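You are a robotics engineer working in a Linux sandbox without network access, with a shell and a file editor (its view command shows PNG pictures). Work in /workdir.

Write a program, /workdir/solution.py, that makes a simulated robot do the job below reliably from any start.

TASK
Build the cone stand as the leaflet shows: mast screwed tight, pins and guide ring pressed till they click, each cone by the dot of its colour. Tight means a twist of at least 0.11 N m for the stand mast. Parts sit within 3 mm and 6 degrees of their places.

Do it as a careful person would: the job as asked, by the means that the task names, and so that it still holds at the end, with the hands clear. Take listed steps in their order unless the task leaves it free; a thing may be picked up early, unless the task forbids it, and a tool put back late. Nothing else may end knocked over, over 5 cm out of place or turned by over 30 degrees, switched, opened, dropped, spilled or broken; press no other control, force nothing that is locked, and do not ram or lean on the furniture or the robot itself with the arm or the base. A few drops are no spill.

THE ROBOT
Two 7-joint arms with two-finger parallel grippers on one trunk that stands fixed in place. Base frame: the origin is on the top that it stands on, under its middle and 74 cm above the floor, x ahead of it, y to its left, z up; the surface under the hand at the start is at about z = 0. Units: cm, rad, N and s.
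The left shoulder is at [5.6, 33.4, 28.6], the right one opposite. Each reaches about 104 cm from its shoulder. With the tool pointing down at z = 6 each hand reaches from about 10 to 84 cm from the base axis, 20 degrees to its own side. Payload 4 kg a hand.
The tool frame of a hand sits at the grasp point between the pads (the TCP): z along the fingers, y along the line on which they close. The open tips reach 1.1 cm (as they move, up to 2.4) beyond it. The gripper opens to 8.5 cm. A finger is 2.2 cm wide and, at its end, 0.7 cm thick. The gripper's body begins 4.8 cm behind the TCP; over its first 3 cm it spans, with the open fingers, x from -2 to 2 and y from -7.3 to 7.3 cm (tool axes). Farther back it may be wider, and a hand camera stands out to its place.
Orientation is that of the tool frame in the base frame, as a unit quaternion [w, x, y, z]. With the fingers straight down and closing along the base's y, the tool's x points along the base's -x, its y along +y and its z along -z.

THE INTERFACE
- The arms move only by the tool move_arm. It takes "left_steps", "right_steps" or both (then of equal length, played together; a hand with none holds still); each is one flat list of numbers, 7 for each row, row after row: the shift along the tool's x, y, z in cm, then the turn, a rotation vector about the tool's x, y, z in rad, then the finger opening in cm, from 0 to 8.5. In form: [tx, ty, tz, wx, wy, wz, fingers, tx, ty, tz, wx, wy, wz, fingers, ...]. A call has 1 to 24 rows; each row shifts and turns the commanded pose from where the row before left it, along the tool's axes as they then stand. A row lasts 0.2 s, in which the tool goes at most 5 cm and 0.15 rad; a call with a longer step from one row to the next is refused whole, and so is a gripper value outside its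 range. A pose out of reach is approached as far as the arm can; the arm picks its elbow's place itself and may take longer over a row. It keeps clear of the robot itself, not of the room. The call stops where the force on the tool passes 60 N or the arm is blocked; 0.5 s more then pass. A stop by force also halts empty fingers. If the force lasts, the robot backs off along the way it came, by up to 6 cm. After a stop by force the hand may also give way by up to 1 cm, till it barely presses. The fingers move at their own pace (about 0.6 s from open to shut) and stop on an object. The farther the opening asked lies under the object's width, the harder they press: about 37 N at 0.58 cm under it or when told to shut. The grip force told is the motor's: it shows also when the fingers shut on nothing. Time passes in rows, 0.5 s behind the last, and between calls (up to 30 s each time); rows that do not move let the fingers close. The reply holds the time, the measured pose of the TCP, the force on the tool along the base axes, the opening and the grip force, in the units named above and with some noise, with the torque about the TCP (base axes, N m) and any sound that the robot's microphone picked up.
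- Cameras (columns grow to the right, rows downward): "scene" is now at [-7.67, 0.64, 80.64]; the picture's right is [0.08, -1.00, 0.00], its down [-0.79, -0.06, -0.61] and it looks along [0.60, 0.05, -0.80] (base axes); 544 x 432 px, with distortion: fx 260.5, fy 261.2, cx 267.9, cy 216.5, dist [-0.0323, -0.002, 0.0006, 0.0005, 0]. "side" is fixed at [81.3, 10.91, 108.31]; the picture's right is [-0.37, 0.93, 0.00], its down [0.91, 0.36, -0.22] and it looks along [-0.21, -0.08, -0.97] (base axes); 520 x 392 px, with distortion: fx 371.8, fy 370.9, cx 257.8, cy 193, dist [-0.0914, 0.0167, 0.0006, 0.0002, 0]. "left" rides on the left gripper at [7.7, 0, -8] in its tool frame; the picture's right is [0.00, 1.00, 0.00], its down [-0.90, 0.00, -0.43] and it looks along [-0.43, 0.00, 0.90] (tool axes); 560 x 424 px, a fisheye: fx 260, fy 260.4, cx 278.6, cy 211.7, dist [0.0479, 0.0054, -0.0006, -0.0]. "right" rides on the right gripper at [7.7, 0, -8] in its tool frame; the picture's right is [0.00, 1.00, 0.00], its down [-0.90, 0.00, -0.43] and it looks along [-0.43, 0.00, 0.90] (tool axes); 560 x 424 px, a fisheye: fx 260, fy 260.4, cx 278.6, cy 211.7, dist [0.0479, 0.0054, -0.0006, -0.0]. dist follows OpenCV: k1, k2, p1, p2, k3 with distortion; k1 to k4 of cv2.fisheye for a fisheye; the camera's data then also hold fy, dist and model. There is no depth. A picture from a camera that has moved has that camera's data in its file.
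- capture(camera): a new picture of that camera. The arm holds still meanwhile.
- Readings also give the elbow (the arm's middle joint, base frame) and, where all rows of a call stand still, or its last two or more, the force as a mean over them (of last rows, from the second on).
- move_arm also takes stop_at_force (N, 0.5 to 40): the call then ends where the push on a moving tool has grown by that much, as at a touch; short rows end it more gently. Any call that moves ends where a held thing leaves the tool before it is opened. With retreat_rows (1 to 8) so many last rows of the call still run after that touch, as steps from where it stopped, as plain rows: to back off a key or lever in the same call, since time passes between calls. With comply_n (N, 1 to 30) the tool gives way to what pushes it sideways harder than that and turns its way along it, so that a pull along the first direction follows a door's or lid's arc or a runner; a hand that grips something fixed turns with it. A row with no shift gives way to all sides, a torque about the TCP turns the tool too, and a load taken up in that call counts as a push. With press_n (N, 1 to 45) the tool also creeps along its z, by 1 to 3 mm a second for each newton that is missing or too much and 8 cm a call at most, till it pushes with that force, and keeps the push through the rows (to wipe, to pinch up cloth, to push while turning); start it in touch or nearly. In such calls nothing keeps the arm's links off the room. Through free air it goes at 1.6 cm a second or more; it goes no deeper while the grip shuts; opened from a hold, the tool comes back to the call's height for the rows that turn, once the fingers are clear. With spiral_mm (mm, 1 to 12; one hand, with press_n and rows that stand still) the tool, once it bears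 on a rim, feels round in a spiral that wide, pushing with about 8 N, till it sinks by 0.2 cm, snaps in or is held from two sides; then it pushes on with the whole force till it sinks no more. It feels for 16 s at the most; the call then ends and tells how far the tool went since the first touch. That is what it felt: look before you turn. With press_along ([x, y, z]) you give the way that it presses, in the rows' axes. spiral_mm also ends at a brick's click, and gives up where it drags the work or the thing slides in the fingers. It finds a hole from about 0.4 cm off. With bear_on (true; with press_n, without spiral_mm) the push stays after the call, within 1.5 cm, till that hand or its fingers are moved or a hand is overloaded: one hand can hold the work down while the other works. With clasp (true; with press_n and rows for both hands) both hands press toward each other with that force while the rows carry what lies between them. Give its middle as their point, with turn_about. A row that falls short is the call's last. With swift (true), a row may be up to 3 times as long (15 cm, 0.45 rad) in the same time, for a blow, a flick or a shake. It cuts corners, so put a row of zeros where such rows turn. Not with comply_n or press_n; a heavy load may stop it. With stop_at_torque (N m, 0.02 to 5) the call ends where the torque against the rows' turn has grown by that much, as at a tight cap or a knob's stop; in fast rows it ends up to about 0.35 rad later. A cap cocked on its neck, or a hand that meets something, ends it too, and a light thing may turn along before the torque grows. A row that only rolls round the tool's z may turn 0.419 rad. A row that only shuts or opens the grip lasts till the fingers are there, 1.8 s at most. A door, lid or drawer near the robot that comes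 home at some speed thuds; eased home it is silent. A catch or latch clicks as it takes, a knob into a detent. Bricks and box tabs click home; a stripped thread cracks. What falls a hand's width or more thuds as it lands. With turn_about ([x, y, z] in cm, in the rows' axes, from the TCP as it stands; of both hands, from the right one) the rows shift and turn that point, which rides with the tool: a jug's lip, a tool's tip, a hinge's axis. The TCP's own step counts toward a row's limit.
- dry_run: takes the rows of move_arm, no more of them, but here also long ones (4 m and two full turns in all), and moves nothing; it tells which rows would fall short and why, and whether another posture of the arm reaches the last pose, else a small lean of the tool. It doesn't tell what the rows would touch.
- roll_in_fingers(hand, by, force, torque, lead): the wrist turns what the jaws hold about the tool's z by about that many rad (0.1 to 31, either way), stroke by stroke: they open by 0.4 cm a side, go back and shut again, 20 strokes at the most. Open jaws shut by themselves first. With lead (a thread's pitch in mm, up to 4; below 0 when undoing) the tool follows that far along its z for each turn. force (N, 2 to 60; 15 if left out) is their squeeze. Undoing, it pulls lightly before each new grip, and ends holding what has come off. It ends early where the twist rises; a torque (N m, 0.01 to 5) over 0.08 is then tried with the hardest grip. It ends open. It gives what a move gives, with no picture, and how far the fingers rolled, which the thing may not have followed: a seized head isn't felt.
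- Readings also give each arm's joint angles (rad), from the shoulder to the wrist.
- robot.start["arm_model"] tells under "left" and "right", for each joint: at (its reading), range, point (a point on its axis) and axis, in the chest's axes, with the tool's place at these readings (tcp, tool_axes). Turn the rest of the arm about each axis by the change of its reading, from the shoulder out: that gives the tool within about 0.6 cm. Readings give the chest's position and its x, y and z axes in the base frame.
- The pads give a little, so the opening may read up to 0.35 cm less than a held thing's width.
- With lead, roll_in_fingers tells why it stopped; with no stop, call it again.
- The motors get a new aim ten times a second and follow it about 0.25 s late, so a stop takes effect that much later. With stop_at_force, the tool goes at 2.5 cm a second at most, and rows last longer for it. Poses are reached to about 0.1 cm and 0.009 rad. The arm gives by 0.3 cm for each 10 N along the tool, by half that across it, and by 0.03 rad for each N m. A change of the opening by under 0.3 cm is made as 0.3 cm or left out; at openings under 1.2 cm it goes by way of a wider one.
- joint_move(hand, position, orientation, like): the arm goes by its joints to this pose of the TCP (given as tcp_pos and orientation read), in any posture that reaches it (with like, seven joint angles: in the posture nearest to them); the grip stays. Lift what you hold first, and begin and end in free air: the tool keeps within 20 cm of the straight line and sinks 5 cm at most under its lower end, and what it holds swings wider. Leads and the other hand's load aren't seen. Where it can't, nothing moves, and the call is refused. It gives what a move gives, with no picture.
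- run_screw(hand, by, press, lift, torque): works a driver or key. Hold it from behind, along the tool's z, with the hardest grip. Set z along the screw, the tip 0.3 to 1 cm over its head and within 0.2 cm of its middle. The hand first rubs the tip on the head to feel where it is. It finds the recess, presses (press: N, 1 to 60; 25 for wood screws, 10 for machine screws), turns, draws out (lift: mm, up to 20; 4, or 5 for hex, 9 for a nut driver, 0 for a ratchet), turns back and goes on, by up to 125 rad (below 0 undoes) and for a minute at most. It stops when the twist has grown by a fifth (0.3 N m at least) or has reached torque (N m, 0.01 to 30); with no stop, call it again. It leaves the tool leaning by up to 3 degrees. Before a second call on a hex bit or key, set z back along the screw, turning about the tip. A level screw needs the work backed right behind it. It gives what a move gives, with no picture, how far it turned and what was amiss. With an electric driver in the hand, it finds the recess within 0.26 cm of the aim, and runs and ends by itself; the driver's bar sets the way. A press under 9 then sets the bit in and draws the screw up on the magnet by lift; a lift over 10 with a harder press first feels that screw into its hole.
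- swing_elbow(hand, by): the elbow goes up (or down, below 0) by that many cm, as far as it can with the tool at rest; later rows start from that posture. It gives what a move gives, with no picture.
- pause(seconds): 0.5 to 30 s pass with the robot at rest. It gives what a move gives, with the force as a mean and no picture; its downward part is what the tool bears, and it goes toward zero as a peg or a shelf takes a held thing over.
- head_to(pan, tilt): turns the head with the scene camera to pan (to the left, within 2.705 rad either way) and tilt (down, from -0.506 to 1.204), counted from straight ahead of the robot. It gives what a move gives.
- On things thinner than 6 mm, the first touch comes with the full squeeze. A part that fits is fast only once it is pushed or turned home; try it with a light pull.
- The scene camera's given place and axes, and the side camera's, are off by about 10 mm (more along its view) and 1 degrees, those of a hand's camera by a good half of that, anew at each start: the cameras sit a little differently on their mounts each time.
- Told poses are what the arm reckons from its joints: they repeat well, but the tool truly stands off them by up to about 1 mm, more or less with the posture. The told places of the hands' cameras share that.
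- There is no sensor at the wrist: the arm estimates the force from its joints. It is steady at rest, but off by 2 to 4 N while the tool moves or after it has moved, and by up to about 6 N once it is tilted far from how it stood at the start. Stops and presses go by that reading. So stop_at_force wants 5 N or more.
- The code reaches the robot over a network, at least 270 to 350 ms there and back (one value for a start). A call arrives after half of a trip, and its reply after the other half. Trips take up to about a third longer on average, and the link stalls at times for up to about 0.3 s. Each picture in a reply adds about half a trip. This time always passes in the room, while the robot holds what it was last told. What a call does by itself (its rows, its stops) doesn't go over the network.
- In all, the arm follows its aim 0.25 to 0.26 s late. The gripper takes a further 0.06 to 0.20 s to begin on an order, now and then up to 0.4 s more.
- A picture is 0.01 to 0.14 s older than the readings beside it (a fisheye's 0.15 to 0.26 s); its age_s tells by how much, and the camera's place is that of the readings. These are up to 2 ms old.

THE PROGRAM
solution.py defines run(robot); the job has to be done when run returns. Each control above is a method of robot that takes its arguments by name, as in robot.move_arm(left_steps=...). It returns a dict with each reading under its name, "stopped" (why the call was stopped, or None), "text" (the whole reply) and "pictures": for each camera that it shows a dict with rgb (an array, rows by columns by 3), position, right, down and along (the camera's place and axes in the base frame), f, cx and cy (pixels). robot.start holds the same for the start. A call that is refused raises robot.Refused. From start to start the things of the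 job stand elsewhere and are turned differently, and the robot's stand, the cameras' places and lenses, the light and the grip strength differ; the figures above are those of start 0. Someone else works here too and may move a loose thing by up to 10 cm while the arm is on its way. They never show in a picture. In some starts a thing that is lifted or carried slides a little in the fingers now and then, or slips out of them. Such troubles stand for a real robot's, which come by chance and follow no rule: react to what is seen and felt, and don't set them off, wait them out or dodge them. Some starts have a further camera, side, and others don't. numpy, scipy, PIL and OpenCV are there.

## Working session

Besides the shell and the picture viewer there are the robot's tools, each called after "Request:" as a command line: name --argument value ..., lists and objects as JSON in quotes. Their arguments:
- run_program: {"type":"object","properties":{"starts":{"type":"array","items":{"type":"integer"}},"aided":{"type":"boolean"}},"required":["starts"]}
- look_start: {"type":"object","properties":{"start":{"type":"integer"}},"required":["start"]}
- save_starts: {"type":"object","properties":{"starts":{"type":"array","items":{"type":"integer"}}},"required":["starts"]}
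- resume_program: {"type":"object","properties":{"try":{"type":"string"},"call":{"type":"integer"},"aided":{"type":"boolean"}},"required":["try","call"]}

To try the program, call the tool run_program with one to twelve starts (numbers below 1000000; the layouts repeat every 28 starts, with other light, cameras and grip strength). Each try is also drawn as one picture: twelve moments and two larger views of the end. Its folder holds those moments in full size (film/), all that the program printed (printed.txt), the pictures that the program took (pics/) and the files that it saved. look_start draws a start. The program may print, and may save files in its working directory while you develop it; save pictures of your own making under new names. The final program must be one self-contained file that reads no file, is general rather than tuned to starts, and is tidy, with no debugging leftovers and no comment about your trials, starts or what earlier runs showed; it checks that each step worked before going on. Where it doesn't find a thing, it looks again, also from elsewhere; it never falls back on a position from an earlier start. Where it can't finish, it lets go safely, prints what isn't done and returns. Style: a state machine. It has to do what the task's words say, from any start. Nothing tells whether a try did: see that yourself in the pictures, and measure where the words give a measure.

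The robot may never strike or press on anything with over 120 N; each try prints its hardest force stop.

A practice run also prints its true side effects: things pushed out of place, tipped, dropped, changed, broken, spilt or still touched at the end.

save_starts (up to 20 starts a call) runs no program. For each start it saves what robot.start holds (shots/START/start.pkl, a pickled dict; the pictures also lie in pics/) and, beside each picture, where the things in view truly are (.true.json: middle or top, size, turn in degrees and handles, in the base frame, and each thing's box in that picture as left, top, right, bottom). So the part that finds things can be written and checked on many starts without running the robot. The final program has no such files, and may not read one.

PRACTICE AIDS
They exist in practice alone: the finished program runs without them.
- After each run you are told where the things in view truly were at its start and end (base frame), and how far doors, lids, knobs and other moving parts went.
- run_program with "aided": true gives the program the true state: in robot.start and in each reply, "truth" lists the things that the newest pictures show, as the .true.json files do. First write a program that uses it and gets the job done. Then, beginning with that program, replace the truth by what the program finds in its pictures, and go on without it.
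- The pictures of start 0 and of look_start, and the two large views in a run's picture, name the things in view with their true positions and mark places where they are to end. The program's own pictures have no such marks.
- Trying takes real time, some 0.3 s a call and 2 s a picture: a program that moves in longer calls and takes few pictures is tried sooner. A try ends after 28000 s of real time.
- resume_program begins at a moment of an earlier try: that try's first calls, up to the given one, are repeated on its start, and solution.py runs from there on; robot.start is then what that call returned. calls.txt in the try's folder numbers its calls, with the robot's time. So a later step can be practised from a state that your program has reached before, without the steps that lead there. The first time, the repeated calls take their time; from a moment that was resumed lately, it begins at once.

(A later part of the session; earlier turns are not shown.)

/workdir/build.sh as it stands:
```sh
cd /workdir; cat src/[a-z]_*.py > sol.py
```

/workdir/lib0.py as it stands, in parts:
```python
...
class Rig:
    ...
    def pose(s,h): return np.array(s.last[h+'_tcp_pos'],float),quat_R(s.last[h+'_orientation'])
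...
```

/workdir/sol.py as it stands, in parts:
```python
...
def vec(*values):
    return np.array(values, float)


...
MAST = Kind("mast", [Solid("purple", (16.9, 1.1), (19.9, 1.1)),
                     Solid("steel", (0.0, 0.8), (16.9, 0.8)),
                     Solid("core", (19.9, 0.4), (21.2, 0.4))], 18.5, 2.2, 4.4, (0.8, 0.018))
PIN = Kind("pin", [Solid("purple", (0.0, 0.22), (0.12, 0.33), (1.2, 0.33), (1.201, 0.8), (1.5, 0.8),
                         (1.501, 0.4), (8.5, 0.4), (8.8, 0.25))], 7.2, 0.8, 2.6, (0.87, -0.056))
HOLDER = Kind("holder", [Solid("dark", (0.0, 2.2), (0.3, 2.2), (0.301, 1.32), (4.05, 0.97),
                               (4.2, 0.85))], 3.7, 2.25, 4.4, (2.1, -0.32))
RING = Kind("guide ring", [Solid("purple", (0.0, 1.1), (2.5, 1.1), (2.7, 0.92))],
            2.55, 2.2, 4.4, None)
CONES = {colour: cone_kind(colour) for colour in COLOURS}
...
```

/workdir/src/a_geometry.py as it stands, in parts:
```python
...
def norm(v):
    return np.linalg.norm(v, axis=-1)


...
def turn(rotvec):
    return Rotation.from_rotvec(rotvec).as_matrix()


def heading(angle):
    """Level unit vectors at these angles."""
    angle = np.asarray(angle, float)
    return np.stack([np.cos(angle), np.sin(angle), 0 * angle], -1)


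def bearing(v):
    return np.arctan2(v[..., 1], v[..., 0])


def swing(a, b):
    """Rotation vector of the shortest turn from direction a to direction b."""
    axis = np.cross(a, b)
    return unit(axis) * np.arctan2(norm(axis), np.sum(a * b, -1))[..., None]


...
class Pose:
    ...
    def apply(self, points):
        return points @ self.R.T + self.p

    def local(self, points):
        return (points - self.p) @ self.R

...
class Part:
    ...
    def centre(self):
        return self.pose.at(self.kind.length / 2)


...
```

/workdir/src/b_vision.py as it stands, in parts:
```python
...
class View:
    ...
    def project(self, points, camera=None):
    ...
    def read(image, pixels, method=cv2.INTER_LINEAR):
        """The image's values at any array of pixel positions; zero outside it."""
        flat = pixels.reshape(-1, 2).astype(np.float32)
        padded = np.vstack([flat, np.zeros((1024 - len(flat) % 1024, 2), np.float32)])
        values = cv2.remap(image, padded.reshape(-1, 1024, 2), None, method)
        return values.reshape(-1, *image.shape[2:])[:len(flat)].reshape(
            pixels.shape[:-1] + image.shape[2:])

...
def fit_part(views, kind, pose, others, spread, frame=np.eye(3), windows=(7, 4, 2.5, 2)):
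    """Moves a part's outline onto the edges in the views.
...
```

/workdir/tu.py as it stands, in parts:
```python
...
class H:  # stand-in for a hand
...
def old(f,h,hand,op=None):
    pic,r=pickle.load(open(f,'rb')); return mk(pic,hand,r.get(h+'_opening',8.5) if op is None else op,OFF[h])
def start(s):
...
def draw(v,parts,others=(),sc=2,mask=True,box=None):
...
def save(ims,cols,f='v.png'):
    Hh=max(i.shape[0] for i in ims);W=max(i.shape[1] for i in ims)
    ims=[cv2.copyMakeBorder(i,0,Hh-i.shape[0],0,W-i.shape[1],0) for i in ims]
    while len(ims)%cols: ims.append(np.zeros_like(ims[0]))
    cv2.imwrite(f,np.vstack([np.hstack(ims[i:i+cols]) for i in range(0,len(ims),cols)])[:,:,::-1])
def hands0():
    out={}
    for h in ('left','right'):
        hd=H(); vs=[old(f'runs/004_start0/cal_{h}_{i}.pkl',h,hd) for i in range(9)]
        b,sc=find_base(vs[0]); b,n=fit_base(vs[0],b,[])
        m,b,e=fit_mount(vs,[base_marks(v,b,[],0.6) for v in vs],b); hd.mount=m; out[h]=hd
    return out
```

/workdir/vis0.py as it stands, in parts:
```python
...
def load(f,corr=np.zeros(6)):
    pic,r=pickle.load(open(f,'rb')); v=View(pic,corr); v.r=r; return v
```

View /workdir/start0/pics/000_scene.png

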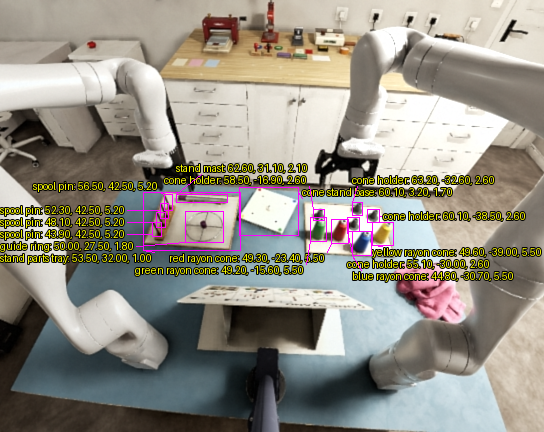

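```bash
cd /workdir && ls runs/*/ | head -150 | tr '\n' ' '; cat truthlist.py; python truthlist.py 0 | head -40; cat lib0.py; cat t7.py; cat mont.py
```

```text
runs/003_start0/: base_a.pkl base_a.png base_b.pkl base_b.png calls.txt cones_a.pkl cones_a.png cones_b.pkl cones_b.png cones_c.pkl cones_c.png film film.png leaf_0.pkl leaf_0.png leaf_1.pkl leaf_1.png leaf_2.pkl leaf_2.png leaf_3.pkl leaf_3.png leaf_4.pkl leaf_4.png leaf_5.pkl leaf_5.png leaf_a.pkl leaf_a.png mast_a.pkl mast_a.png pics pins_a.pkl pins_a.png pins_b.pkl pins_b.png printed.txt ring_a.pkl ring_a.png solution.py  runs/004_start0/: cal_left_0.pkl cal_left_0.png cal_left_1.pkl cal_left_1.png cal_left_2.pkl cal_left_2.png cal_left_3.pkl cal_left_3.png cal_left_4.pkl cal_left_4.png cal_left_5.pkl cal_left_5.png cal_left_6.pkl cal_left_6.png cal_left_7.pkl cal_left_7.png cal_left_8.pkl cal_left_8.png cal_right_0.pkl cal_right_0.png cal_right_1.pkl cal_right_1.png cal_right_2.pkl cal_right_2.png cal_right_3.pkl cal_right_3.png cal_right_4.pkl cal_right_4.png cal_right_5.pkl cal_right_5.png cal_right_6.pkl cal_right_6.png cal_right_7.pkl cal_right_7.png cal_right_8.pkl cal_right_8.png calls.txt film film.png pics pin_grip.pkl pin_grip.png pin_pre.pkl pin_pre.png pin_show0.pkl pin_show0.png pin_show1.pkl pin_show1.png pin_up.pkl pin_up.png printed.txt solution.py  runs/005_start0/: calls.txt cone_pre.pkl cone_pre.png cone_show0.pkl cone_show0.png cone_show1.pkl cone_show1.png cone_up.pkl cone_up.png film film.png ho0.pkl ho0.png ho0s.pkl ho0s.png ho1.pkl ho1.png ho2.pkl ho2.png ho2l.pkl ho2l.png ho2s.pkl ho2s.png hold_pre.pkl hold_pre.png hold_pre0.pkl hold_pre0.png hold_show0.pkl hold_show0.png hold_show1.pkl hold_show1.png hold_up.pkl hold_up.png mast_V.pkl mast_V.png mast_pre.pkl mast_pre.png mast_pre0.pkl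 mast_pre0.png mast_up.pkl mast_up.png pics pin_show0.pkl pin_show0.png pin_show1.pkl pin_show1.png printed.txt ring_grip.pkl ring_grip.png ring_pre.pkl ring_pre.png ring_show0.pkl ring_show0.png ring_show1.pkl ring_show1.png import json,glob,pickle
for s in range(28):
    d=pickle.load(open(f'shots/{s}/start.pkl','rb'))
    th={}
    for f in sorted(glob.glob(f'shots/{s}/pics/*.true.json')):
        for t in json.load(open(f))['things']:
            th[(t['name'],tuple(t['centre']))]=t
    print('==',s,list(d['pictures']),d['left_tcp_pos'],d['right_tcp_pos'],d['head pan, tilt'])
    print('  '+' | '.join(f"{k[0].replace(' rayon','').replace('cone stand ','').replace('stand ','').replace('spool ','').replace('cone holder','H')} {k[1]} {t['yaw']:.0f}"+(f" {t['size']}" if s<3 or 'mast' in k[0] or 'base' in k[0] else '') for k,t in sorted(th.items())))
== 0 ['scene', 'right', 'left', 'side'] [45.05, 30.4, 26.32] [43.13, -15.94, 34.07] [0.077, 0.92]
  blue cone (44.8, -30.7, 5.5) -144 [4.9, 4.7, 10.0] | H (55.1, -30.0, 2.6) 36 [4.4, 4.4, 4.2] | H (58.5, -16.9, 2.6) 168 [4.4, 4.4, 4.2] | H (60.1, -38.5, 2.6) 1 [4.4, 4.4, 4.2] | H (63.2, -32.6, 2.6) -176 [4.4, 4.4, 4.2] | base (60.1, 3.2, 1.7) 160 [18.0, 18.0, 3.4] | green cone (49.2, -15.6, 5.5) 1 [4.9, 4.7, 10.0] | guide ring (50.0, 27.5, 1.8) 0 [14.5, 14.5, 2.7] | red cone (49.3, -23.4, 5.5) 1 [4.9, 4.7, 10.0] | pin (43.9, 42.5, 5.2) 0 [1.6, 1.6, 8.8] | pin (48.1, 42.5, 5.2) 0 [1.6, 1.6, 8.8] | pin (52.3, 42.5, 5.2) 0 [1.6, 1.6, 8.8] | pin (56.5, 42.5, 5.2) 0 [1.6, 1.6, 8.8] | mast (62.6, 31.1, 2.1) -180 [2.2, 2.2, 21.2] | parts tray (53.5, 32.0, 1.0) 90 [32.0, 26.0, 2.0] | yellow cone (49.6, -39.0, 5.5) 1 [4.9, 4.7, 10.0]
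== 1 ['scene', 'right', 'left', 'side'] [40.21, 22.27, 28.21] [45.19, -8.57, 29.44] [0.009, 0.922]
  blue cone (48.7, -29.6, 5.5) -1 [4.9, 4.7, 10.0] | H (54.9, -20.7, 2.6) -2 [4.4, 4.4, 4.2] | H (59.2, -29.7, 2.6) -1 [4.4, 4.4, 4.2] | H (59.5, -14.5, 2.6) -1 [4.4, 4.4, 4.2] | H (61.2, -38.6, 2.6) -79 [4.4, 4.4, 4.2] | base (50.5, 2.4, 1.7) 84 [18.0, 18.0, 3.4] | green cone (50.1, -12.6, 5.5) 59 [4.9, 4.7, 10.0] | guide ring (48.8, 28.3, 1.8) 178 [14.5, 14.5, 2.7] | red cone (48.9, -21.8, 5.5) -1 [4.9, 4.7, 10.0] | pin (43.4, 42.6, 5.2) 1 [1.6, 1.6, 8.8] | pin (47.6, 42.7, 5.2) 1 [1.6, 1.6, 8.8] | pin (51.8, 42.7, 5.2) 1 [1.6, 1.6, 8.8] | pin (56.0, 42.8, 5.2) 1 [1.6, 1.6, 8.8] | mast (62.2, 31.4, 2.1) -179 [2.2, 2.2, 21.2] | parts tray (53.2, 32.2, 1.0) 91 [32.0, 26.0, 2.0] | yellow cone (48.5, -37.4, 5.5) -1 [4.9, 4.7, 10.0]
== 2 ['scene', 'right', 'left', 'side'] [40.47, 21.74, 32.23] [44.2, -12.74, 25.19] [-0.051, 0.923]
  blue cone (49.1, -36.5, 5.5) 2 [4.9, 4.7, 10.0] | H (57.0, -19.8, 2.6) 12 [4.4, 4.4, 4.2] | H (59.6, -36.0, 2.6) 2 [4.4, 4.4, 4.2] | H (60.8, -44.8, 2.6) -86 [4.4, 4.4, 4.2] | H (62.1, -29.1, 2.6) -123 [4.4, 4.4, 4.2] | base (51.1, -4.7, 1.7) 89 [18.0, 18.0, 3.4] | cone tray (53.5, -32.4, 0.5) 92 [32.0, 24.0, 0.9] | green cone (48.6, -19.7, 5.5) -77 [4.9, 4.7, 10.0] | guide ring (47.0, 22.5, 1.8) -8 [14.5, 14.5, 2.7] | red cone (45.7, -27.4, 5.5) -175 [4.9, 4.7, 10.0] | pin (43.2, 38.2, 5.2) -8 [1.6, 1.6, 8.8] | pin (47.3, 37.6, 5.2) -8 [1.6, 1.6, 8.8] | pin (51.5, 37.0, 5.2) -8 [1.6, 1.6, 8.8] | pin (55.6, 36.4, 5.2) -8 [1.6, 1.6, 8.8] | mast (59.9, 24.2, 2.1) 172 [2.2, 2.2, 21.2] | yellow cone (48.7, -45.8, 5.5) -65 [4.9, 4.7, 10.0]
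== 3 ['scene', 'right', 'left', 'side'] [53.48, 26.84, 27.0] [47.37, -26.68, 29.62] [0.03, 0.82]
  blue cone (50.3, -37.4, 5.5) 88 | H (55.1, -45.7, 2.6) -60 | H (58.5, -39.2, 2.6) -8 | H (58.7, -23.2, 2.6) 178 | H (59.5, -31.6, 2.6) -8 | base (59.5, -5.6, 1.7) -89 [18.0, 18.0, 3.4] | green cone (50.2, -22.3, 5.5) -8 | guide ring (49.3, 18.6, 1.8) -3 | red cone (52.9, -30.5, 5.5) 177 | pin (44.0, 33.9, 5.2) -3 | pin (48.2, 33.7, 5.2) -3 | pin (52.4, 33.5, 5.2) -3 | pin (56.6, 33.3, 5.2) -3 | mast (62.1, 21.6, 2.1) 177 [2.2, 2.2, 21.2] | parts tray (53.1, 22.9, 1.0) 87 | yellow cone (47.0, -45.5, 5.5) -8
== 4 ['scene', 'right', 'left', 'side'] [43.02, 33.24, 28.55] [43.56, -14.69, 26.35] [-0.003, 1.04]
  blue cone (49.0, -29.5, 5.5) -6 | H (55.8, -29.9, 2.6) 178 | H (57.1, -15.2, 2.6) 67 | H (60.3, -23.0, 2.6) -6 | H (61.7, -38.6, 2.6) 91 | base (47.6, 3.6, 1.7) 89 [18.0, 18.0, 3.4] | green cone (50.7, -14.0, 5.5) -6 | guide ring (46.8, 30.6, 1.8) 142 | red cone (49.8, -21.7, 5.5) -6 | pin (43.6, 44.4, 5.2) -6 | pin (47.8, 44.0, 5.2) -6 | pin (52.0, 43.5, 5.2) -6 | pin (56.1, 43.1, 5.2) -6 | mast (61.0, 31.1, 2.1) 174 [2.2, 2.2, 21.2] | parts tray (52.0, 33.0, 1.0) 84 | yellow cone (44.1, -36.0, 5.5) 175
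== 5 ['scene', 'right', 'left', 'side'] [43.16, 15.75, 30.95] [49.4, -22.69, 24.31] [-0.084, 0.939]
  blue cone (46.6, -38.5, 5.5) 154 | H (58.2, -23.4, 2.6) -93 | H (59.3, -46.4, 2.6) -3 | H (60.1, -31.2, 2.6) -3 | H (62.5, -38.9, 2.6) 166 | base (49.9, -6.1, 1.7) 90 [18.0, 18.0, 3.4] | cone tray (53.9, -34.7, 0.5) 87 | green cone (50.1, -22.8, 5.5) -3 | guide ring (46.0, 20.3, 1.8) -3 | red cone (45.1, -29.5, 5.5) 122 | pin (43.2, 34.5, 5.2) -10 | pin (47.4, 33.7, 5.2) -10 | pin (51.5, 33.0, 5.2) -10 | pin (55.7, 32.3, 5.2) -10 | mast (59.6, 20.0, 2.1) 170 [2.2, 2.2, 21.2] | yellow cone (52.4, -47.5, 5.5) 72
== 6 ['scene', 'right', 'left', 'side'] [46.17, 28.77, 33.76] [45.43, -6.78, 28.3] [0.093, 0.929]
  blue cone (49.9, -24.0, 5.5) -76 | H (55.4, -32.4, 2.6) -171 | H (56.6, -9.0, 2.6) 4 | H (57.2, -16.6, 2.6) 4 | H (57.8, -24.2, 2.6) 4 | base (49.0, 7.9, 1.7) 96 [18.0, 18.0, 3.4] | cone tray (51.5, -20.9, 0.5) 94 | green cone (48.4, -8.6, 5.5) 59 | guide ring (46.7, 29.3, 1.8) 174 | red cone (43.3, -16.9, 5.5) -113 | pin (42.3, 47.3, 5.2) -3 | pin (46.5, 47.1, 5.2) -3 | pin (50.7, 46.9, 5.2) -3 | pin (54.9, 46.7, 5.2) -3 | mast (60.3, 35.0, 2.1) 177 [2.2, 2.2, 21.2] | yellow cone (48.0, -32.9, 5.5) 4
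== 7 ['scene', 'right', 'left', 'side'] [44.5, 31.2, 28.4] [43.45, -14.86, 33.72] [-0.005, 0.925]
  blue cone (50.4, -30.7, 5.5) 8 | H (58.6, -14.1, 2.6) 8 | H (59.0, -38.5, 2.6) -135 | H (59.7, -21.6, 2.6) 8 | H (64.2, -28.3, 2.6) 164 | base (50.5, 3.2, 1.7) 93 [18.0, 18.0, 3.4] | green cone (49.3, -14.0, 5.5) -159 | guide ring (47.3, 29.8, 1.8) -8 | red cone (48.1, -24.4, 5.5) 168 | pin (43.4, 45.5, 5.2) -8 | pin (47.6, 44.9, 5.2) -8 | pin (51.8, 44.3, 5.2) -8 | pin (55.9, 43.7, 5.2) -8 | mast (60.3, 31.6, 2.1) 172 [2.2, 2.2, 21.2] | parts tray (51.5, 33.7, 1.0) 82 | yellow cone (49.0, -38.8, 5.5) 128
== 8 ['scene', 'right', 'left', 'side'] [48.35, 24.84, 26.36] [49.88, -33.57, 26.37] [-0.096, 0.984]
  blue cone (18.9, -18.6, 5.5) -128 | H (22.9, -37.4, 2.6) -16 | H (27.4, -28.9, 2.6) -45 | H (30.9, -22.7, 2.6) 8 | H (37.4, -16.3, 2.6) -18 | base (49.1, -2.2, 1.7) 33 [18.0, 18.0, 3.4] | leaflet (32.3, 30.7, 13.3) 36 | green cone (31.0, -10.5, 5.5) -45 | guide ring (64.7, 21.5, 1.8) -121 | red cone (25.5, -16.0, 5.5) -45 | pin (70.8, 34.1, 5.2) -50 | pin (73.5, 30.9, 5.2) -50 | pin (76.2, 27.7, 5.2) -50 | pin (78.9, 24.4, 5.2) -50 | mast (74.1, 12.5, 2.1) 130 [2.2, 2.2, 21.2] | yellow cone (16.2, -30.5, 5.5) 67
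== 9 ['scene', 'right', 'left', 'side'] [40.01, 22.64, 30.35] [37.35, -4.53, 35.06] [0.065, 1.079]
  blue cone (47.5, -28.2, 5.5) 1 | H (55.3, -35.9, 2.6) -14 | H (57.7, -12.7, 2.6) 1 | H (57.8, -20.3, 2.6) 1 | H (59.9, -28.5, 2.6) 98 | base (49.6, 4.4, 1.7) 94 [18.0, 18.0, 3.4] | leaflet (22.0, -2.8, 13.3) 89 | green cone (50.6, -11.2, 5.5) -179 | guide ring (47.6, 28.4, 1.8) 130 | red cone (47.3, -20.4, 5.5) 1 | pin (43.7, 44.4, 5.2) -5 | pin (47.9, 44.0, 5.2) -5 | pin (52.0, 43.7, 5.2) -5 | pin (56.2, 43.3, 5.2) -5 | mast (61.4, 31.5, 2.1) 175 [2.2, 2.2, 21.2] | yellow cone (44.4, -34.9, 5.5) 89
== 10 ['scene', 'right', 'left', 'side'] [44.28, 31.58, 28.9] [45.04, -9.31, 27.26] [0.035, 0.747]
  blue cone (52.0, -29.2, 5.5) -9 | H (56.7, -39.6, 2.6) -14 | H (58.9, -23.8, 2.6) 20 | H (59.0, -13.6, 2.6) -128 | H (62.1, -31.5, 2.6) 108 | base (51.9, 5.1, 1.7) 91 [18.0, 18.0, 3.4] | green cone (49.1, -14.6, 5.5) 0 | guide ring (50.0, 27.5, 1.8) 0 | red cone (44.6, -21.7, 5.5) -59 | pin (43.9, 42.5, 5.2) 0 | pin (48.1, 42.5, 5.2) 0 | pin (52.3, 42.5, 5.2) 0 | pin (56.5, 42.5, 5.2) 0 | mast (62.6, 31.1, 2.1) -180 [2.2, 2.2, 21.2] | parts tray (53.5, 32.0, 1.0) 90 | yellow cone (49.0, -38.0, 5.5) 0
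== 11 ['scene', 'right', 'left', 'side'] [45.01, 30.53, 25.23] [44.45, -11.88, 25.01] [0.047, 0.922]
  blue cone (45.1, -30.7, 5.5) 105 | H (56.4, -14.6, 2.6) -83 | H (58.7, -30.3, 2.6) 1 | H (58.8, -37.9, 2.6) 1 | H (61.6, -21.0, 2.6) 170 | base (53.2, 3.4, 1.7) 2 [18.0, 18.0, 3.4] | green cone (48.0, -14.9, 5.5) 1 | guide ring (49.0, 28.5, 1.8) -2 | red cone (44.6, -21.7, 5.5) 166 | pin (43.5, 43.7, 5.2) -2 | pin (47.7, 43.5, 5.2) -2 | pin (51.9, 43.4, 5.2) -2 | pin (56.1, 43.2, 5.2) -2 | mast (61.7, 31.6, 2.1) 178 [2.2, 2.2, 21.2] | parts tray (52.7, 32.8, 1.0) 88 | yellow cone (48.3, -38.3, 5.5) 1
== 12 ['scene', 'right', 'left', 'side'] [42.73, 16.95, 31.08] [50.22, -20.73, 27.15] [-0.12, 0.873]
  blue cone (48.3, -41.5, 5.5) 1 | H (53.9, -34.4, 2.6) 178 | H (58.6, -24.7, 2.6) 12 | H (58.9, -48.8, 2.6) 1 | H (62.2, -41.0, 2.6) 146 | base (52.8, -7.6, 1.7) -82 [18.0, 18.0, 3.4] | cone tray (52.7, -37.5, 0.5) 91 | green cone (48.0, -25.9, 5.5) 1 | guide ring (46.9, 15.5, 1.8) 131 | red cone (43.7, -33.0, 5.5) 155 | pin (43.1, 33.1, 5.2) -2 | pin (47.3, 33.0, 5.2) -2 | pin (51.5, 32.9, 5.2) -2 | pin (55.7, 32.7, 5.2) -2 | mast (61.4, 21.2, 2.1) 178 [2.2, 2.2, 21.2] | yellow cone (48.4, -49.3, 5.5) 1
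== 13 ['scene', 'right', 'left', 'side'] [40.14, 22.34, 30.61] [43.36, -15.37, 34.66] [-0.012, 0.939]
  blue cone (53.3, -24.5, 5.5) -172 | H (59.5, -29.8, 2.6) 0 | H (59.5, -22.2, 2.6) 0 | H (60.3, -13.6, 2.6) 175 | H (60.5, -39.4, 2.6) -158 | base (47.9, 3.0, 1.7) 85 [18.0, 18.0, 3.4] | green cone (51.8, -13.7, 5.5) -97 | guide ring (48.1, 28.0, 1.8) -5 | red cone (44.4, -21.5, 5.5) -122 | pin (43.3, 43.4, 5.2) -5 | pin (47.5, 43.1, 5.2) -5 | pin (51.7, 42.7, 5.2) -5 | pin (55.9, 42.3, 5.2) -5 | mast (60.9, 30.5, 2.1) 175 [2.2, 2.2, 21.2] | parts tray (52.0, 32.1, 1.0) 85 | yellow cone (49.2, -36.3, 5.5) 37
== 14 ['scene', 'right', 'left', 'side'] [49.21, 35.42, 33.27] [43.26, -15.56, 30.7] [0.023, 0.836]
  blue cone (49.0, -29.9, 5.5) 0 | H (45.2, -38.0, 2.6) 29 | H (59.5, -29.8, 2.6) 0 | H (59.5, -14.6, 2.6) 0 | H (60.8, -20.7, 2.6) -166 | base (51.6, 1.8, 1.7) 91 [18.0, 18.0, 3.4] | green cone (47.5, -14.6, 5.5) 29 | guide ring (50.8, 29.5, 1.8) 127 | red cone (49.0, -22.1, 5.5) 0 | pin (44.9, 41.5, 5.2) 5 | pin (49.1, 41.8, 5.2) 5 | pin (53.3, 42.2, 5.2) 5 | pin (57.5, 42.5, 5.2) 5 | mast (64.5, 31.7, 2.1) -175 [2.2, 2.2, 21.2] | parts tray (55.4, 31.8, 1.0) 95 | yellow cone (52.8, -38.6, 5.5) -9
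== 15 ['scene', 'right', 'left', 'side'] [43.99, 13.23, 27.52] [46.47, -28.15, 31.09] [-0.302, 0.911]
  blue cone (46.5, -39.4, 5.5) -157 | H (59.5, -47.4, 2.6) 0 | H (59.5, -39.8, 2.6) 0 | H (59.5, -32.2, 2.6) 0 | H (59.5, -24.6, 2.6) 0 | base (50.9, -7.7, 1.7) -81 [18.0, 18.0, 3.4] | green cone (49.0, -24.3, 5.5) 0 | guide ring (50.0, 17.0, 1.8) 1 | red cone (46.8, -31.5, 5.5) -138 | pin (43.7, 31.9, 5.2) 1 | pin (47.9, 32.0, 5.2) 1 | pin (52.1, 32.0, 5.2) 1 | pin (56.3, 32.1, 5.2) 1 | mast (62.5, 20.8, 2.1) -179 [2.2, 2.2, 21.2] | parts tray (53.5, 21.6, 1.0) 91 | yellow cone (46.4, -48.4, 5.5) -25
== 16 ['scene', 'right', 'left', 'side'] [45.9, 29.08, 26.58] [45.08, -9.09, 27.23] [0.0, 0.756]
  blue cone (45.9, -29.0, 5.5) -97 | H (55.8, -22.6, 2.6) 179 | H (57.6, -30.6, 2.6) -158 | H (59.5, -37.4, 2.6) 0 | H (59.5, -14.6, 2.6) 0 | base (60.1, 3.2, 1.7) -162 [18.0, 18.0, 3.4] | green cone (50.3, -12.9, 5.5) 88 | guide ring (47.9, 28.5, 1.8) -3 | red cone (49.0, -22.1, 5.5) 0 | pin (42.6, 43.8, 5.2) -3 | pin (46.8, 43.6, 5.2) -3 | pin (51.0, 43.3, 5.2) -3 | pin (55.2, 43.1, 5.2) -3 | mast (60.6, 31.3, 2.1) 177 [2.2, 2.2, 21.2] | parts tray (51.6, 32.8, 1.0) 87 | yellow cone (45.8, -37.6, 5.5) 59
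== 17 ['scene', 'right', 'left', 'side'] [41.42, 19.89, 27.86] [44.66, -10.85, 28.67] [0.023, 1.037]
  blue cone (21.3, -19.8, 5.5) -151 | H (22.8, -33.8, 2.6) 65 | H (27.6, -27.1, 2.6) -46 | H (33.0, -21.8, 2.6) -46 | H (38.5, -16.5, 2.6) -46 | base (49.7, -1.9, 1.7) 44 [18.0, 18.0, 3.4] | leaflet (21.8, 19.8, 13.3) 50 | green cone (30.6, -9.2, 5.5) 14 | guide ring (60.0, 19.2, 1.8) -174 | red cone (25.8, -14.2, 5.5) -46 | pin (67.5, 34.2, 5.2) -42 | pin (70.6, 31.4, 5.2) -42 | pin (73.7, 28.5, 5.2) -42 | pin (76.8, 25.7, 5.2) -42 | mast (73.7, 13.2, 2.1) 138 [2.2, 2.2, 21.2] | yellow cone (11.9, -22.6, 5.5) 27
== 18 ['scene', 'right', 'left', 'side'] [50.04, 37.76, 29.05] [53.57, -9.14, 29.16] [0.01, 0.901]
  blue cone (59.6, -29.1, 5.5) -85 | H (51.8, -21.4, 2.6) -175 | H (59.1, -36.3, 2.6) -1 | H (59.4, -13.5, 2.6) -1 | H (61.7, -22.2, 2.6) -175 | base (52.2, 2.8, 1.7) 84 [18.0, 18.0, 3.4] | green cone (52.3, -12.5, 5.5) -144 | guide ring (49.6, 24.3, 1.8) 98 | red cone (44.7, -21.8, 5.5) 59 | pin (45.2, 42.1, 5.2) 1 | pin (49.4, 42.1, 5.2) 1 | pin (53.6, 42.2, 5.2) 1 | pin (57.8, 42.2, 5.2) 1 | mast (63.9, 30.9, 2.1) 1 [2.2, 2.2, 21.2] | parts tray (54.9, 31.7, 1.0) 91 | yellow cone (46.0, -36.7, 5.5) -138
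== 19 ['scene', 'right', 'left', 'side'] [48.15, 25.26, 32.71] [36.91, -7.36, 33.96] [0.065, 0.916]
  blue cone (49.0, -29.9, 5.5) 0 | H (57.1, -16.3, 2.6) -87 | H (59.5, -37.4, 2.6) 0 | H (59.5, -22.2, 2.6) 0 | H (62.9, -30.0, 2.6) 71 | base (51.6, 2.4, 1.7) 89 [18.0, 18.0, 3.4] | leaflet (22.1, -4.2, 13.3) 86 | green cone (49.0, -14.3, 5.5) 0 | guide ring (50.8, 24.8, 1.8) -55 | red cone (49.0, -22.1, 5.5) 0 | pin (45.8, 42.1, 5.2) 1 | pin (50.0, 42.2, 5.2) 1 | pin (54.2, 42.3, 5.2) 1 | pin (58.4, 42.4, 5.2) 1 | mast (64.7, 31.1, 2.1) -179 [2.2, 2.2, 21.2] | yellow cone (51.4, -37.1, 5.5) 51
import numpy as np, cv2, pickle
from scipy.spatial.transform import Rotation as Rot

def quat_R(q): return Rot.from_quat([q[1],q[2],q[3],q[0]]).as_matrix()
def R_quat(R):
    q=Rot.from_matrix(R).as_quat(); return [float(q[3]),float(q[0]),float(q[1]),float(q[2])]
def rot(axis,a): return Rot.from_rotvec(np.array(axis,float)/np.linalg.norm(axis)*a).as_matrix()
DOWN=np.diag([-1.,1,-1])
def down(yaw=0,pitch=0): return rot([0,0,1],yaw)@rot([0,1,0],pitch)@DOWN
CAM=np.array([7.7,0,-8.])
class Rig:
    def __init__(s,robot):
        s.r=robot; s.last=robot.start; s.n=0
        s.grip={h:8.5 for h in('left','right')}
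    def pose(s,h): return np.array(s.last[h+'_tcp_pos'],float),quat_R(s.last[h+'_orientation'])
    def rows(s,h,p,R,grip,v=4.5,w=0.14):
        p0,R0=s.pose(h)
        rv=Rot.from_matrix(R0.T@R).as_rotvec()
        n=max(1,int(np.ceil(max(np.linalg.norm(p-p0)/v,np.linalg.norm(rv)/w))))
        out=[]
        for i in range(n):
            Ri=R0@Rot.from_rotvec(rv*i/n).as_matrix()
            out.append([*(Ri.T@(p-p0)/n),*(rv/n),grip])
        return out
    def go(s,h,p,R=None,grip=None,v=4.5,w=0.14,settle=2,**kw):
        if R is None: R=s.pose(h)[1]
        if grip is not None: s.grip[h]=grip
        rows=s.rows(h,np.array(p,float),R,s.grip[h],v,w)
        rows+= [[0]*6+[s.grip[h]]]*settle
        for i in range(0,len(rows),24):
            s.last=s.r.move_arm(**{h+'_steps':[float(x) for r in rows[i:i+24] for x in r]},**kw)
            if s.last['stopped']: print('STOP',s.last['stopped']); break
        return s.last
    def snap(s,c,name):
        r=s.r.capture(camera=c)
        pic=r['pictures'][c]
        pickle.dump((pic,{k:v for k,v in s.last.items() if k!='pictures'}),open(name+'.pkl','wb'))
        cv2.imwrite(name+'.png',pic['rgb'][:,:,::-1])
        return pic

    def yawto(s,h,p,y0,y1,pitch=0):
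        n=int(abs(y1-y0)/2.0)+1
        for i in range(1,n+1): s.go(h,p,down(y0+(y1-y0)*i/n,pitch if i==n else 0))
    def brief(s,h,tag=''):
        r=s.last
        print(tag,r['time_s'],r[h+'_tcp_pos'],'F',r[h+'_contact_force'],'T',r[h+'_torque'],'op',r[h+'_opening'],r[h+'_grasp_force'],[l[:70] for l in r['text'].split('\n') if not l.startswith(('left','right','chest','head','time'))])
    def rr(s,h,rr,tag='',**kw):
        s.last=s.r.move_arm(**{h+'_steps':[float(x) for r in rr for x in r]},**kw); s.brief(h,tag); return s.last
from tu import *
for h in ('left','right'):
    hd=H(); vs=[old(f'runs/004_start0/cal_{h}_{i}.pkl',h,hd) for i in range(9)]
    t=time.time(); b,sc=find_base(vs[0]); t=time.time()-t; b,n=fit_base(vs[0],b,[])
    S=[base_marks(v,b,[],0.6) for v in vs]; print(sc,n,t,[len(s[0]) for s in S])
    for idx in (range(9),[0,2,3],[0,3],[0,2,4],[1,6,4],[0,5,6,8]):
        m,bb,e=fit_mount([vs[i] for i in idx],[S[i] for i in idx],b)
        d=CAMERA_MOUNT.inverse()@m
        print(h,list(idx),bb.p.round(3),np.degrees(bb.yaw).round(2),d.p.round(3),np.degrees(Rotation.from_matrix(d.R).as_rotvec()).round(2),np.round(e,2).max())
    print(dot_colours(vs,bb))
for s in range(28):
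    d,V,th=start(s); T=[t for t in th if 'base' in t['name']][0]; o=''
    for c,v in V.items():
        b,sc=find_base(v); n=0
        if c in('left','right'): b,n=fit_base(v,b,[],0.6)
        o+=f" | {c[:2]} {sc:.2f} n{n} e{norm(b.p[:2]-T['centre'][:2]):.1f} {np.degrees(wrap(b.yaw-np.radians(T['yaw']),np.pi/2)):.0f}"
    print(s,o)
import sys,cv2,numpy as np
# mont.py out cols scale files...
out,cols,sc=sys.argv[1],int(sys.argv[2]),float(sys.argv[3])
ims=[cv2.resize(cv2.imread(f),None,fx=sc,fy=sc,interpolation=cv2.INTER_CUBIC if sc>1 else cv2.INTER_AREA) for f in sys.argv[4:]]
H=max(i.shape[0] for i in ims);W=max(i.shape[1] for i in ims)
ims=[cv2.copyMakeBorder(i,0,H-i.shape[0],0,W-i.shape[1],0) for i in ims]
while len(ims)%cols: ims.append(np.zeros_like(ims[0]))
cv2.imwrite(out,np.vstack([np.hstack(ims[i:i+cols]) for i in range(0,len(ims),cols)]))Exception ignored on flushing sys.stdout:
BrokenPipeError: [Errno 32] Broken pipe
```

```bash
cd /workdir && cat > t8.py <<'EOF'
from tu import *
Hs=hands0()
pickle.dump({h:Hs[h].mount for h in Hs},open('mounts0.pkl','wb'))
d,V,th=start(0)
def truth_parts(th):
    out=[]
    for t in th:
        n=t['name']; c=vec(*t['centre'])
        if 'rayon' in n: out.append(Part(CONES[n.split()[0]],Pose(c-5*Z)))
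        elif 'holder' in n: out.append(Part(HOLDER,Pose(c-2.1*Z)))
        elif 'pin' in n: out.append(Part(PIN,Pose(c-4.4*Z)))
        elif 'ring' in n: out.append(Part(RING,Pose(c-1.35*Z,turn(np.radians(t['yaw'])*Z))))
        elif 'mast' in n:
            a=heading(np.radians(t['yaw'])-np.pi/2); out.append(Part(MAST,Pose(c-10.6*a,turn(swing(Z,a)))))
    return out
P=truth_parts(th)
ims=[]
for f,h in [('004_start0/pin_pre','left'),('005_start0/ring_pre','left'),('005_start0/hold_pre0','right'),('005_start0/cone_pre','right'),('005_start0/mast_pre0','left'),('005_start0/hold_pre','right')]:
    v=old('runs/'+f+'.pkl',h,Hs[h])
    ims.append(draw(v,P,sc=1.5))
save(ims,2)
EOF
sh build.sh; python t8.py
```

```text
(no output)
```

View /workdir/v.png

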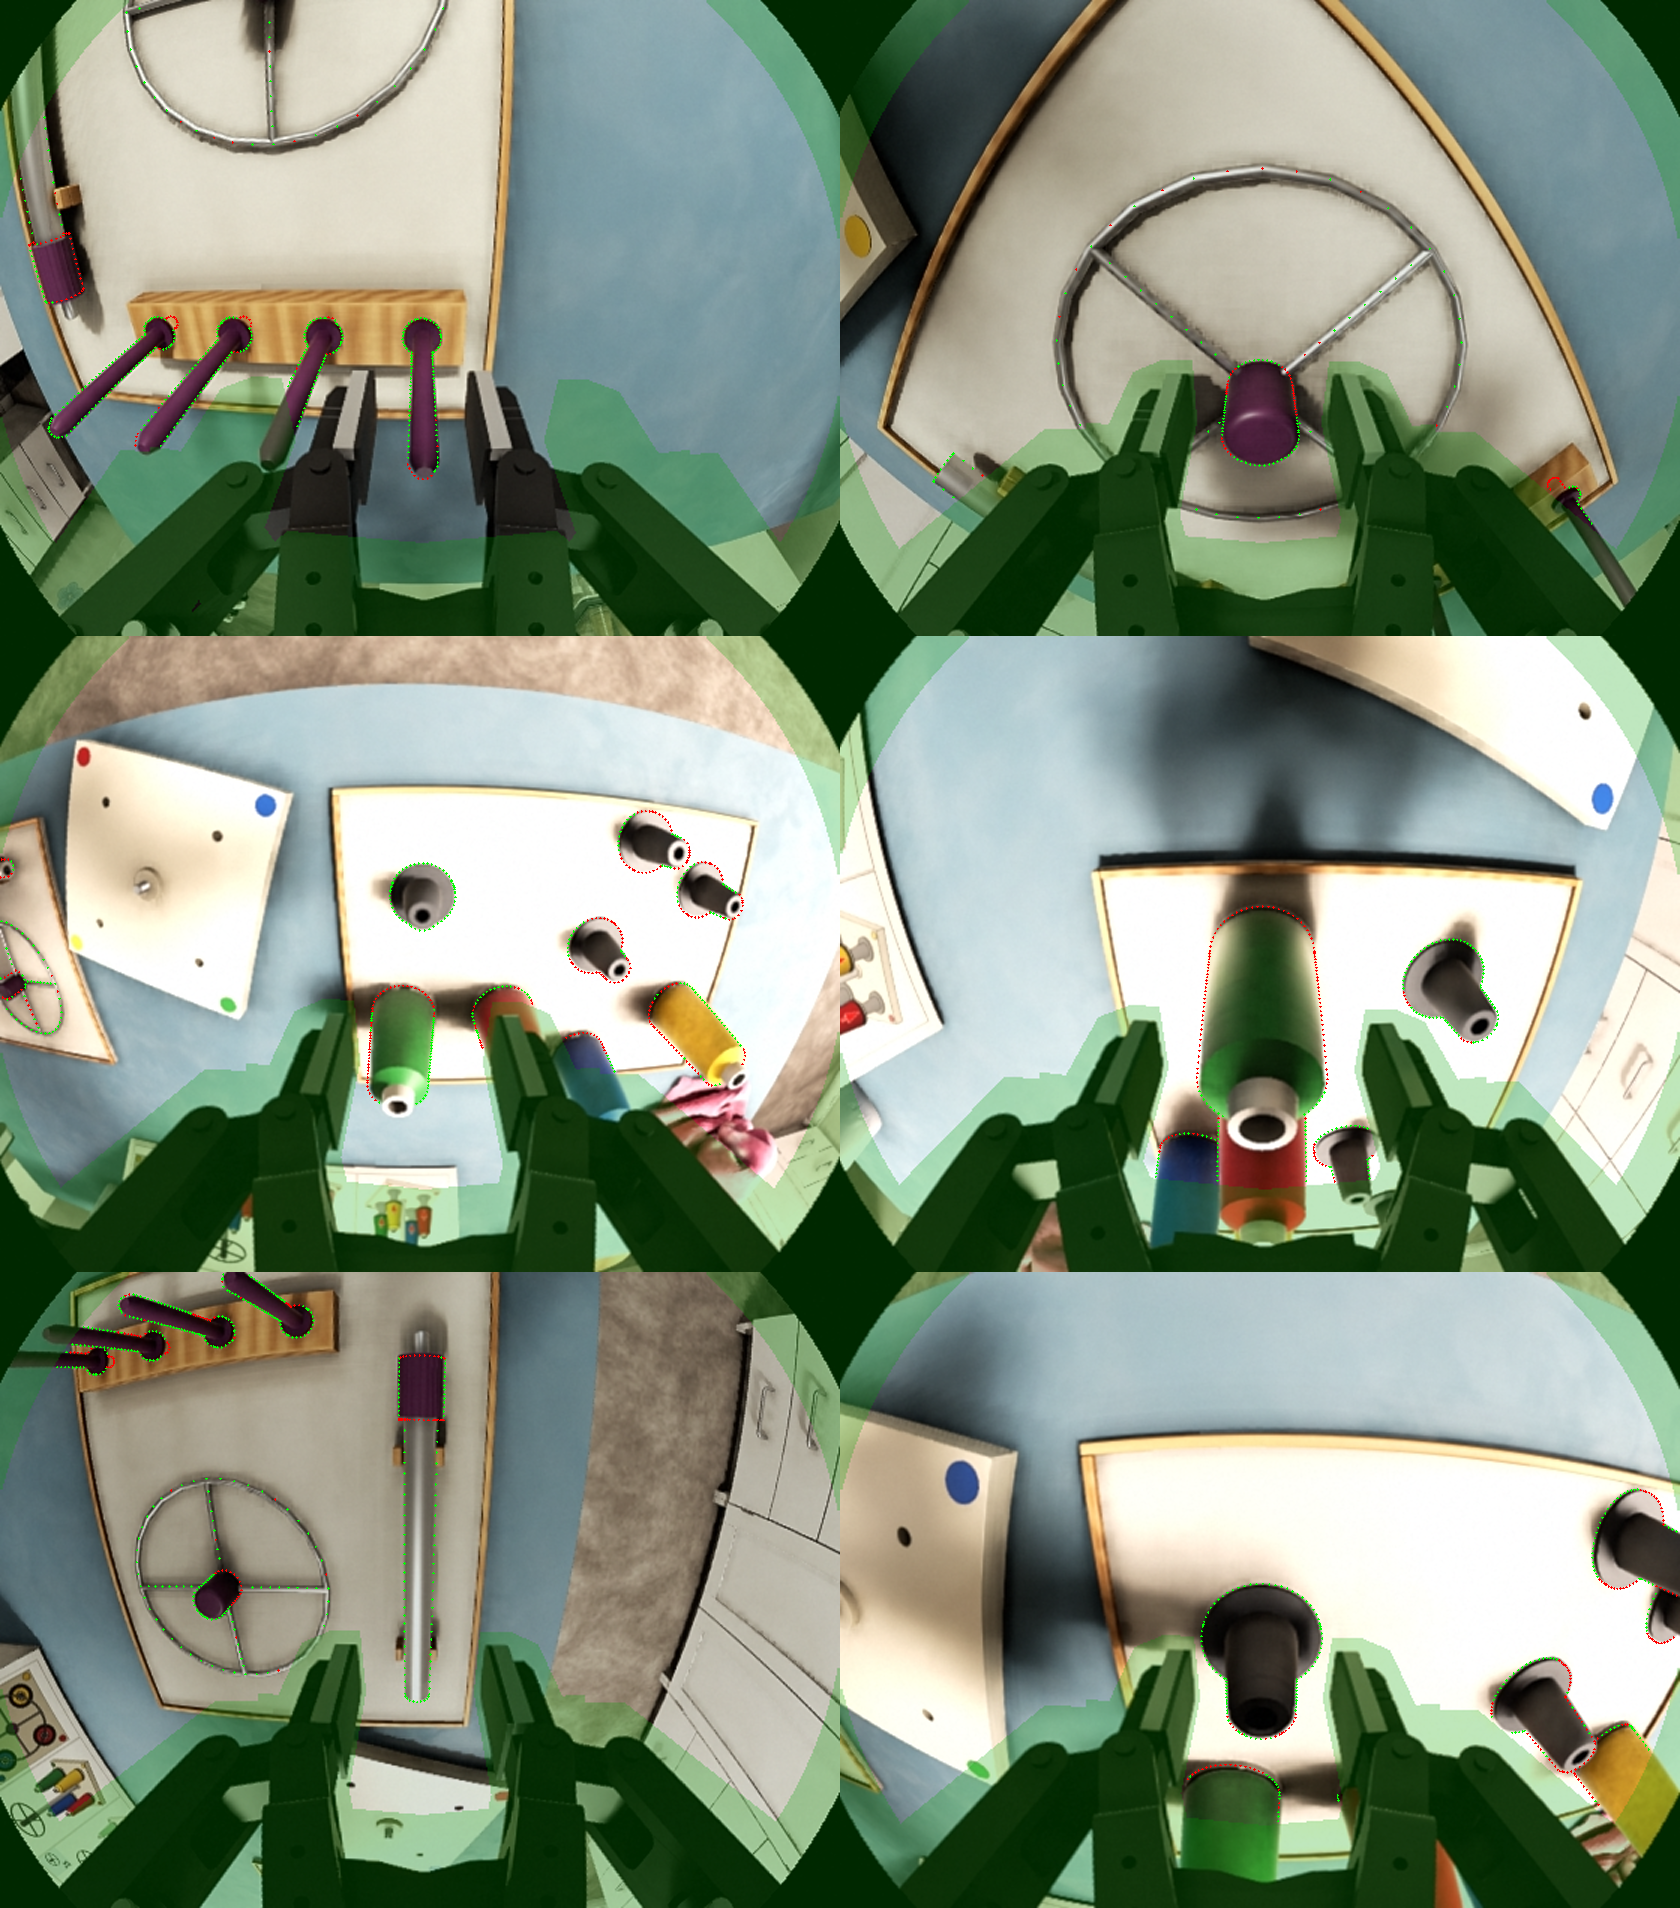

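```bash
cd /workdir && cat >> tu.py <<'EOF'
def truth_parts(th):
    out=[]
    for t in th:
        n=t['name']; c=vec(*t['centre'])
        if 'rayon' in n: out.append(Part(CONES[n.split()[0]],Pose(c-5*Z)))
        elif 'holder' in n: out.append(Part(HOLDER,Pose(c-2.1*Z)))
        elif 'pin' in n: out.append(Part(PIN,Pose(c-4.4*Z)))
        elif 'ring' in n: out.append(Part(RING,Pose(c-1.35*Z,turn(np.radians(t['yaw'])*Z))))
        elif 'mast' in n:
            a=heading(np.radians(t['yaw'])-np.pi/2); out.append(Part(MAST,Pose(c-10.6*a,turn(swing(Z,a)))))
    return out
def mounts0():
    out={}
    for h,m in pickle.load(open('mounts0.pkl','rb')).items():
        out[h]=H(); out[h].mount=m
    return out
def profile_view(v,part,rmax=3.0,res=0.01,pad=0.8):
    """picture resampled on the plane through the axis that faces the camera"""
    e=part.pose.local(v.camera.p); side=heading(bearing(e)+np.pi/2)
    hs=np.arange(part.kind.length+pad,-pad,-res); rs=np.arange(-rmax,rmax,res)
    pts=hs[:,None,None]*Z+rs[None,:,None]*side
    im=np.clip(255*(v.read(v.rgb,v.project(part.pose.apply(pts)),cv2.INTER_CUBIC).clip(0,255)/255)**0.6,0,255).astype(np.uint8).copy()
    for s in part.kind.solids:
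        for sg in(-1,1):
            cv2.polylines(im,[np.c_[(sg*s.r+rmax)/res,(hs[0]-s.h)/res].astype(np.int32)],False,(255,0,0),1)
    return im
EOF
cat > t9.py <<'EOF'
from tu import *
Hs=mounts0(); d,V,th=start(0); P=truth_parts(th)
ims=[]
def near(x,y): return min(P,key=lambda p:norm(p.centre[:2]-(x,y)))
for f,h,xy in [('005_start0/cone_pre','right',(49.2,-15.6)),('005_start0/hold_pre','right',(58.5,-16.9)),('005_start0/ring_pre','left',(50,27.5)),('004_start0/pin_pre','left',(43.9,42.5))]:
    v=old('runs/'+f+'.pkl',h,Hs[h]); p=near(*xy)
    p,q=fit_part([v],p.kind,p.pose,[o for o in P if o is not p],[0.3,0.3,0.01,0.001,0.001,0.02]); print(p.pose.p.round(3),q)
    v.rgb=255*(v.rgb/255)**0.6
    ims.append(draw(v,[p],[o for o in P if o is not near(*xy)],sc=5,box=900,mask=False))
save(ims,2)
EOF
python t9.py
```

```text
[ 49.168 -15.641   0.5  ] 0.15517241379310345
[ 58.514 -16.889   0.497] 1.0
[49.99  27.519  0.447] 0.7066666666666667
[43.865 42.49   0.8  ] 0.9381443298969072
```

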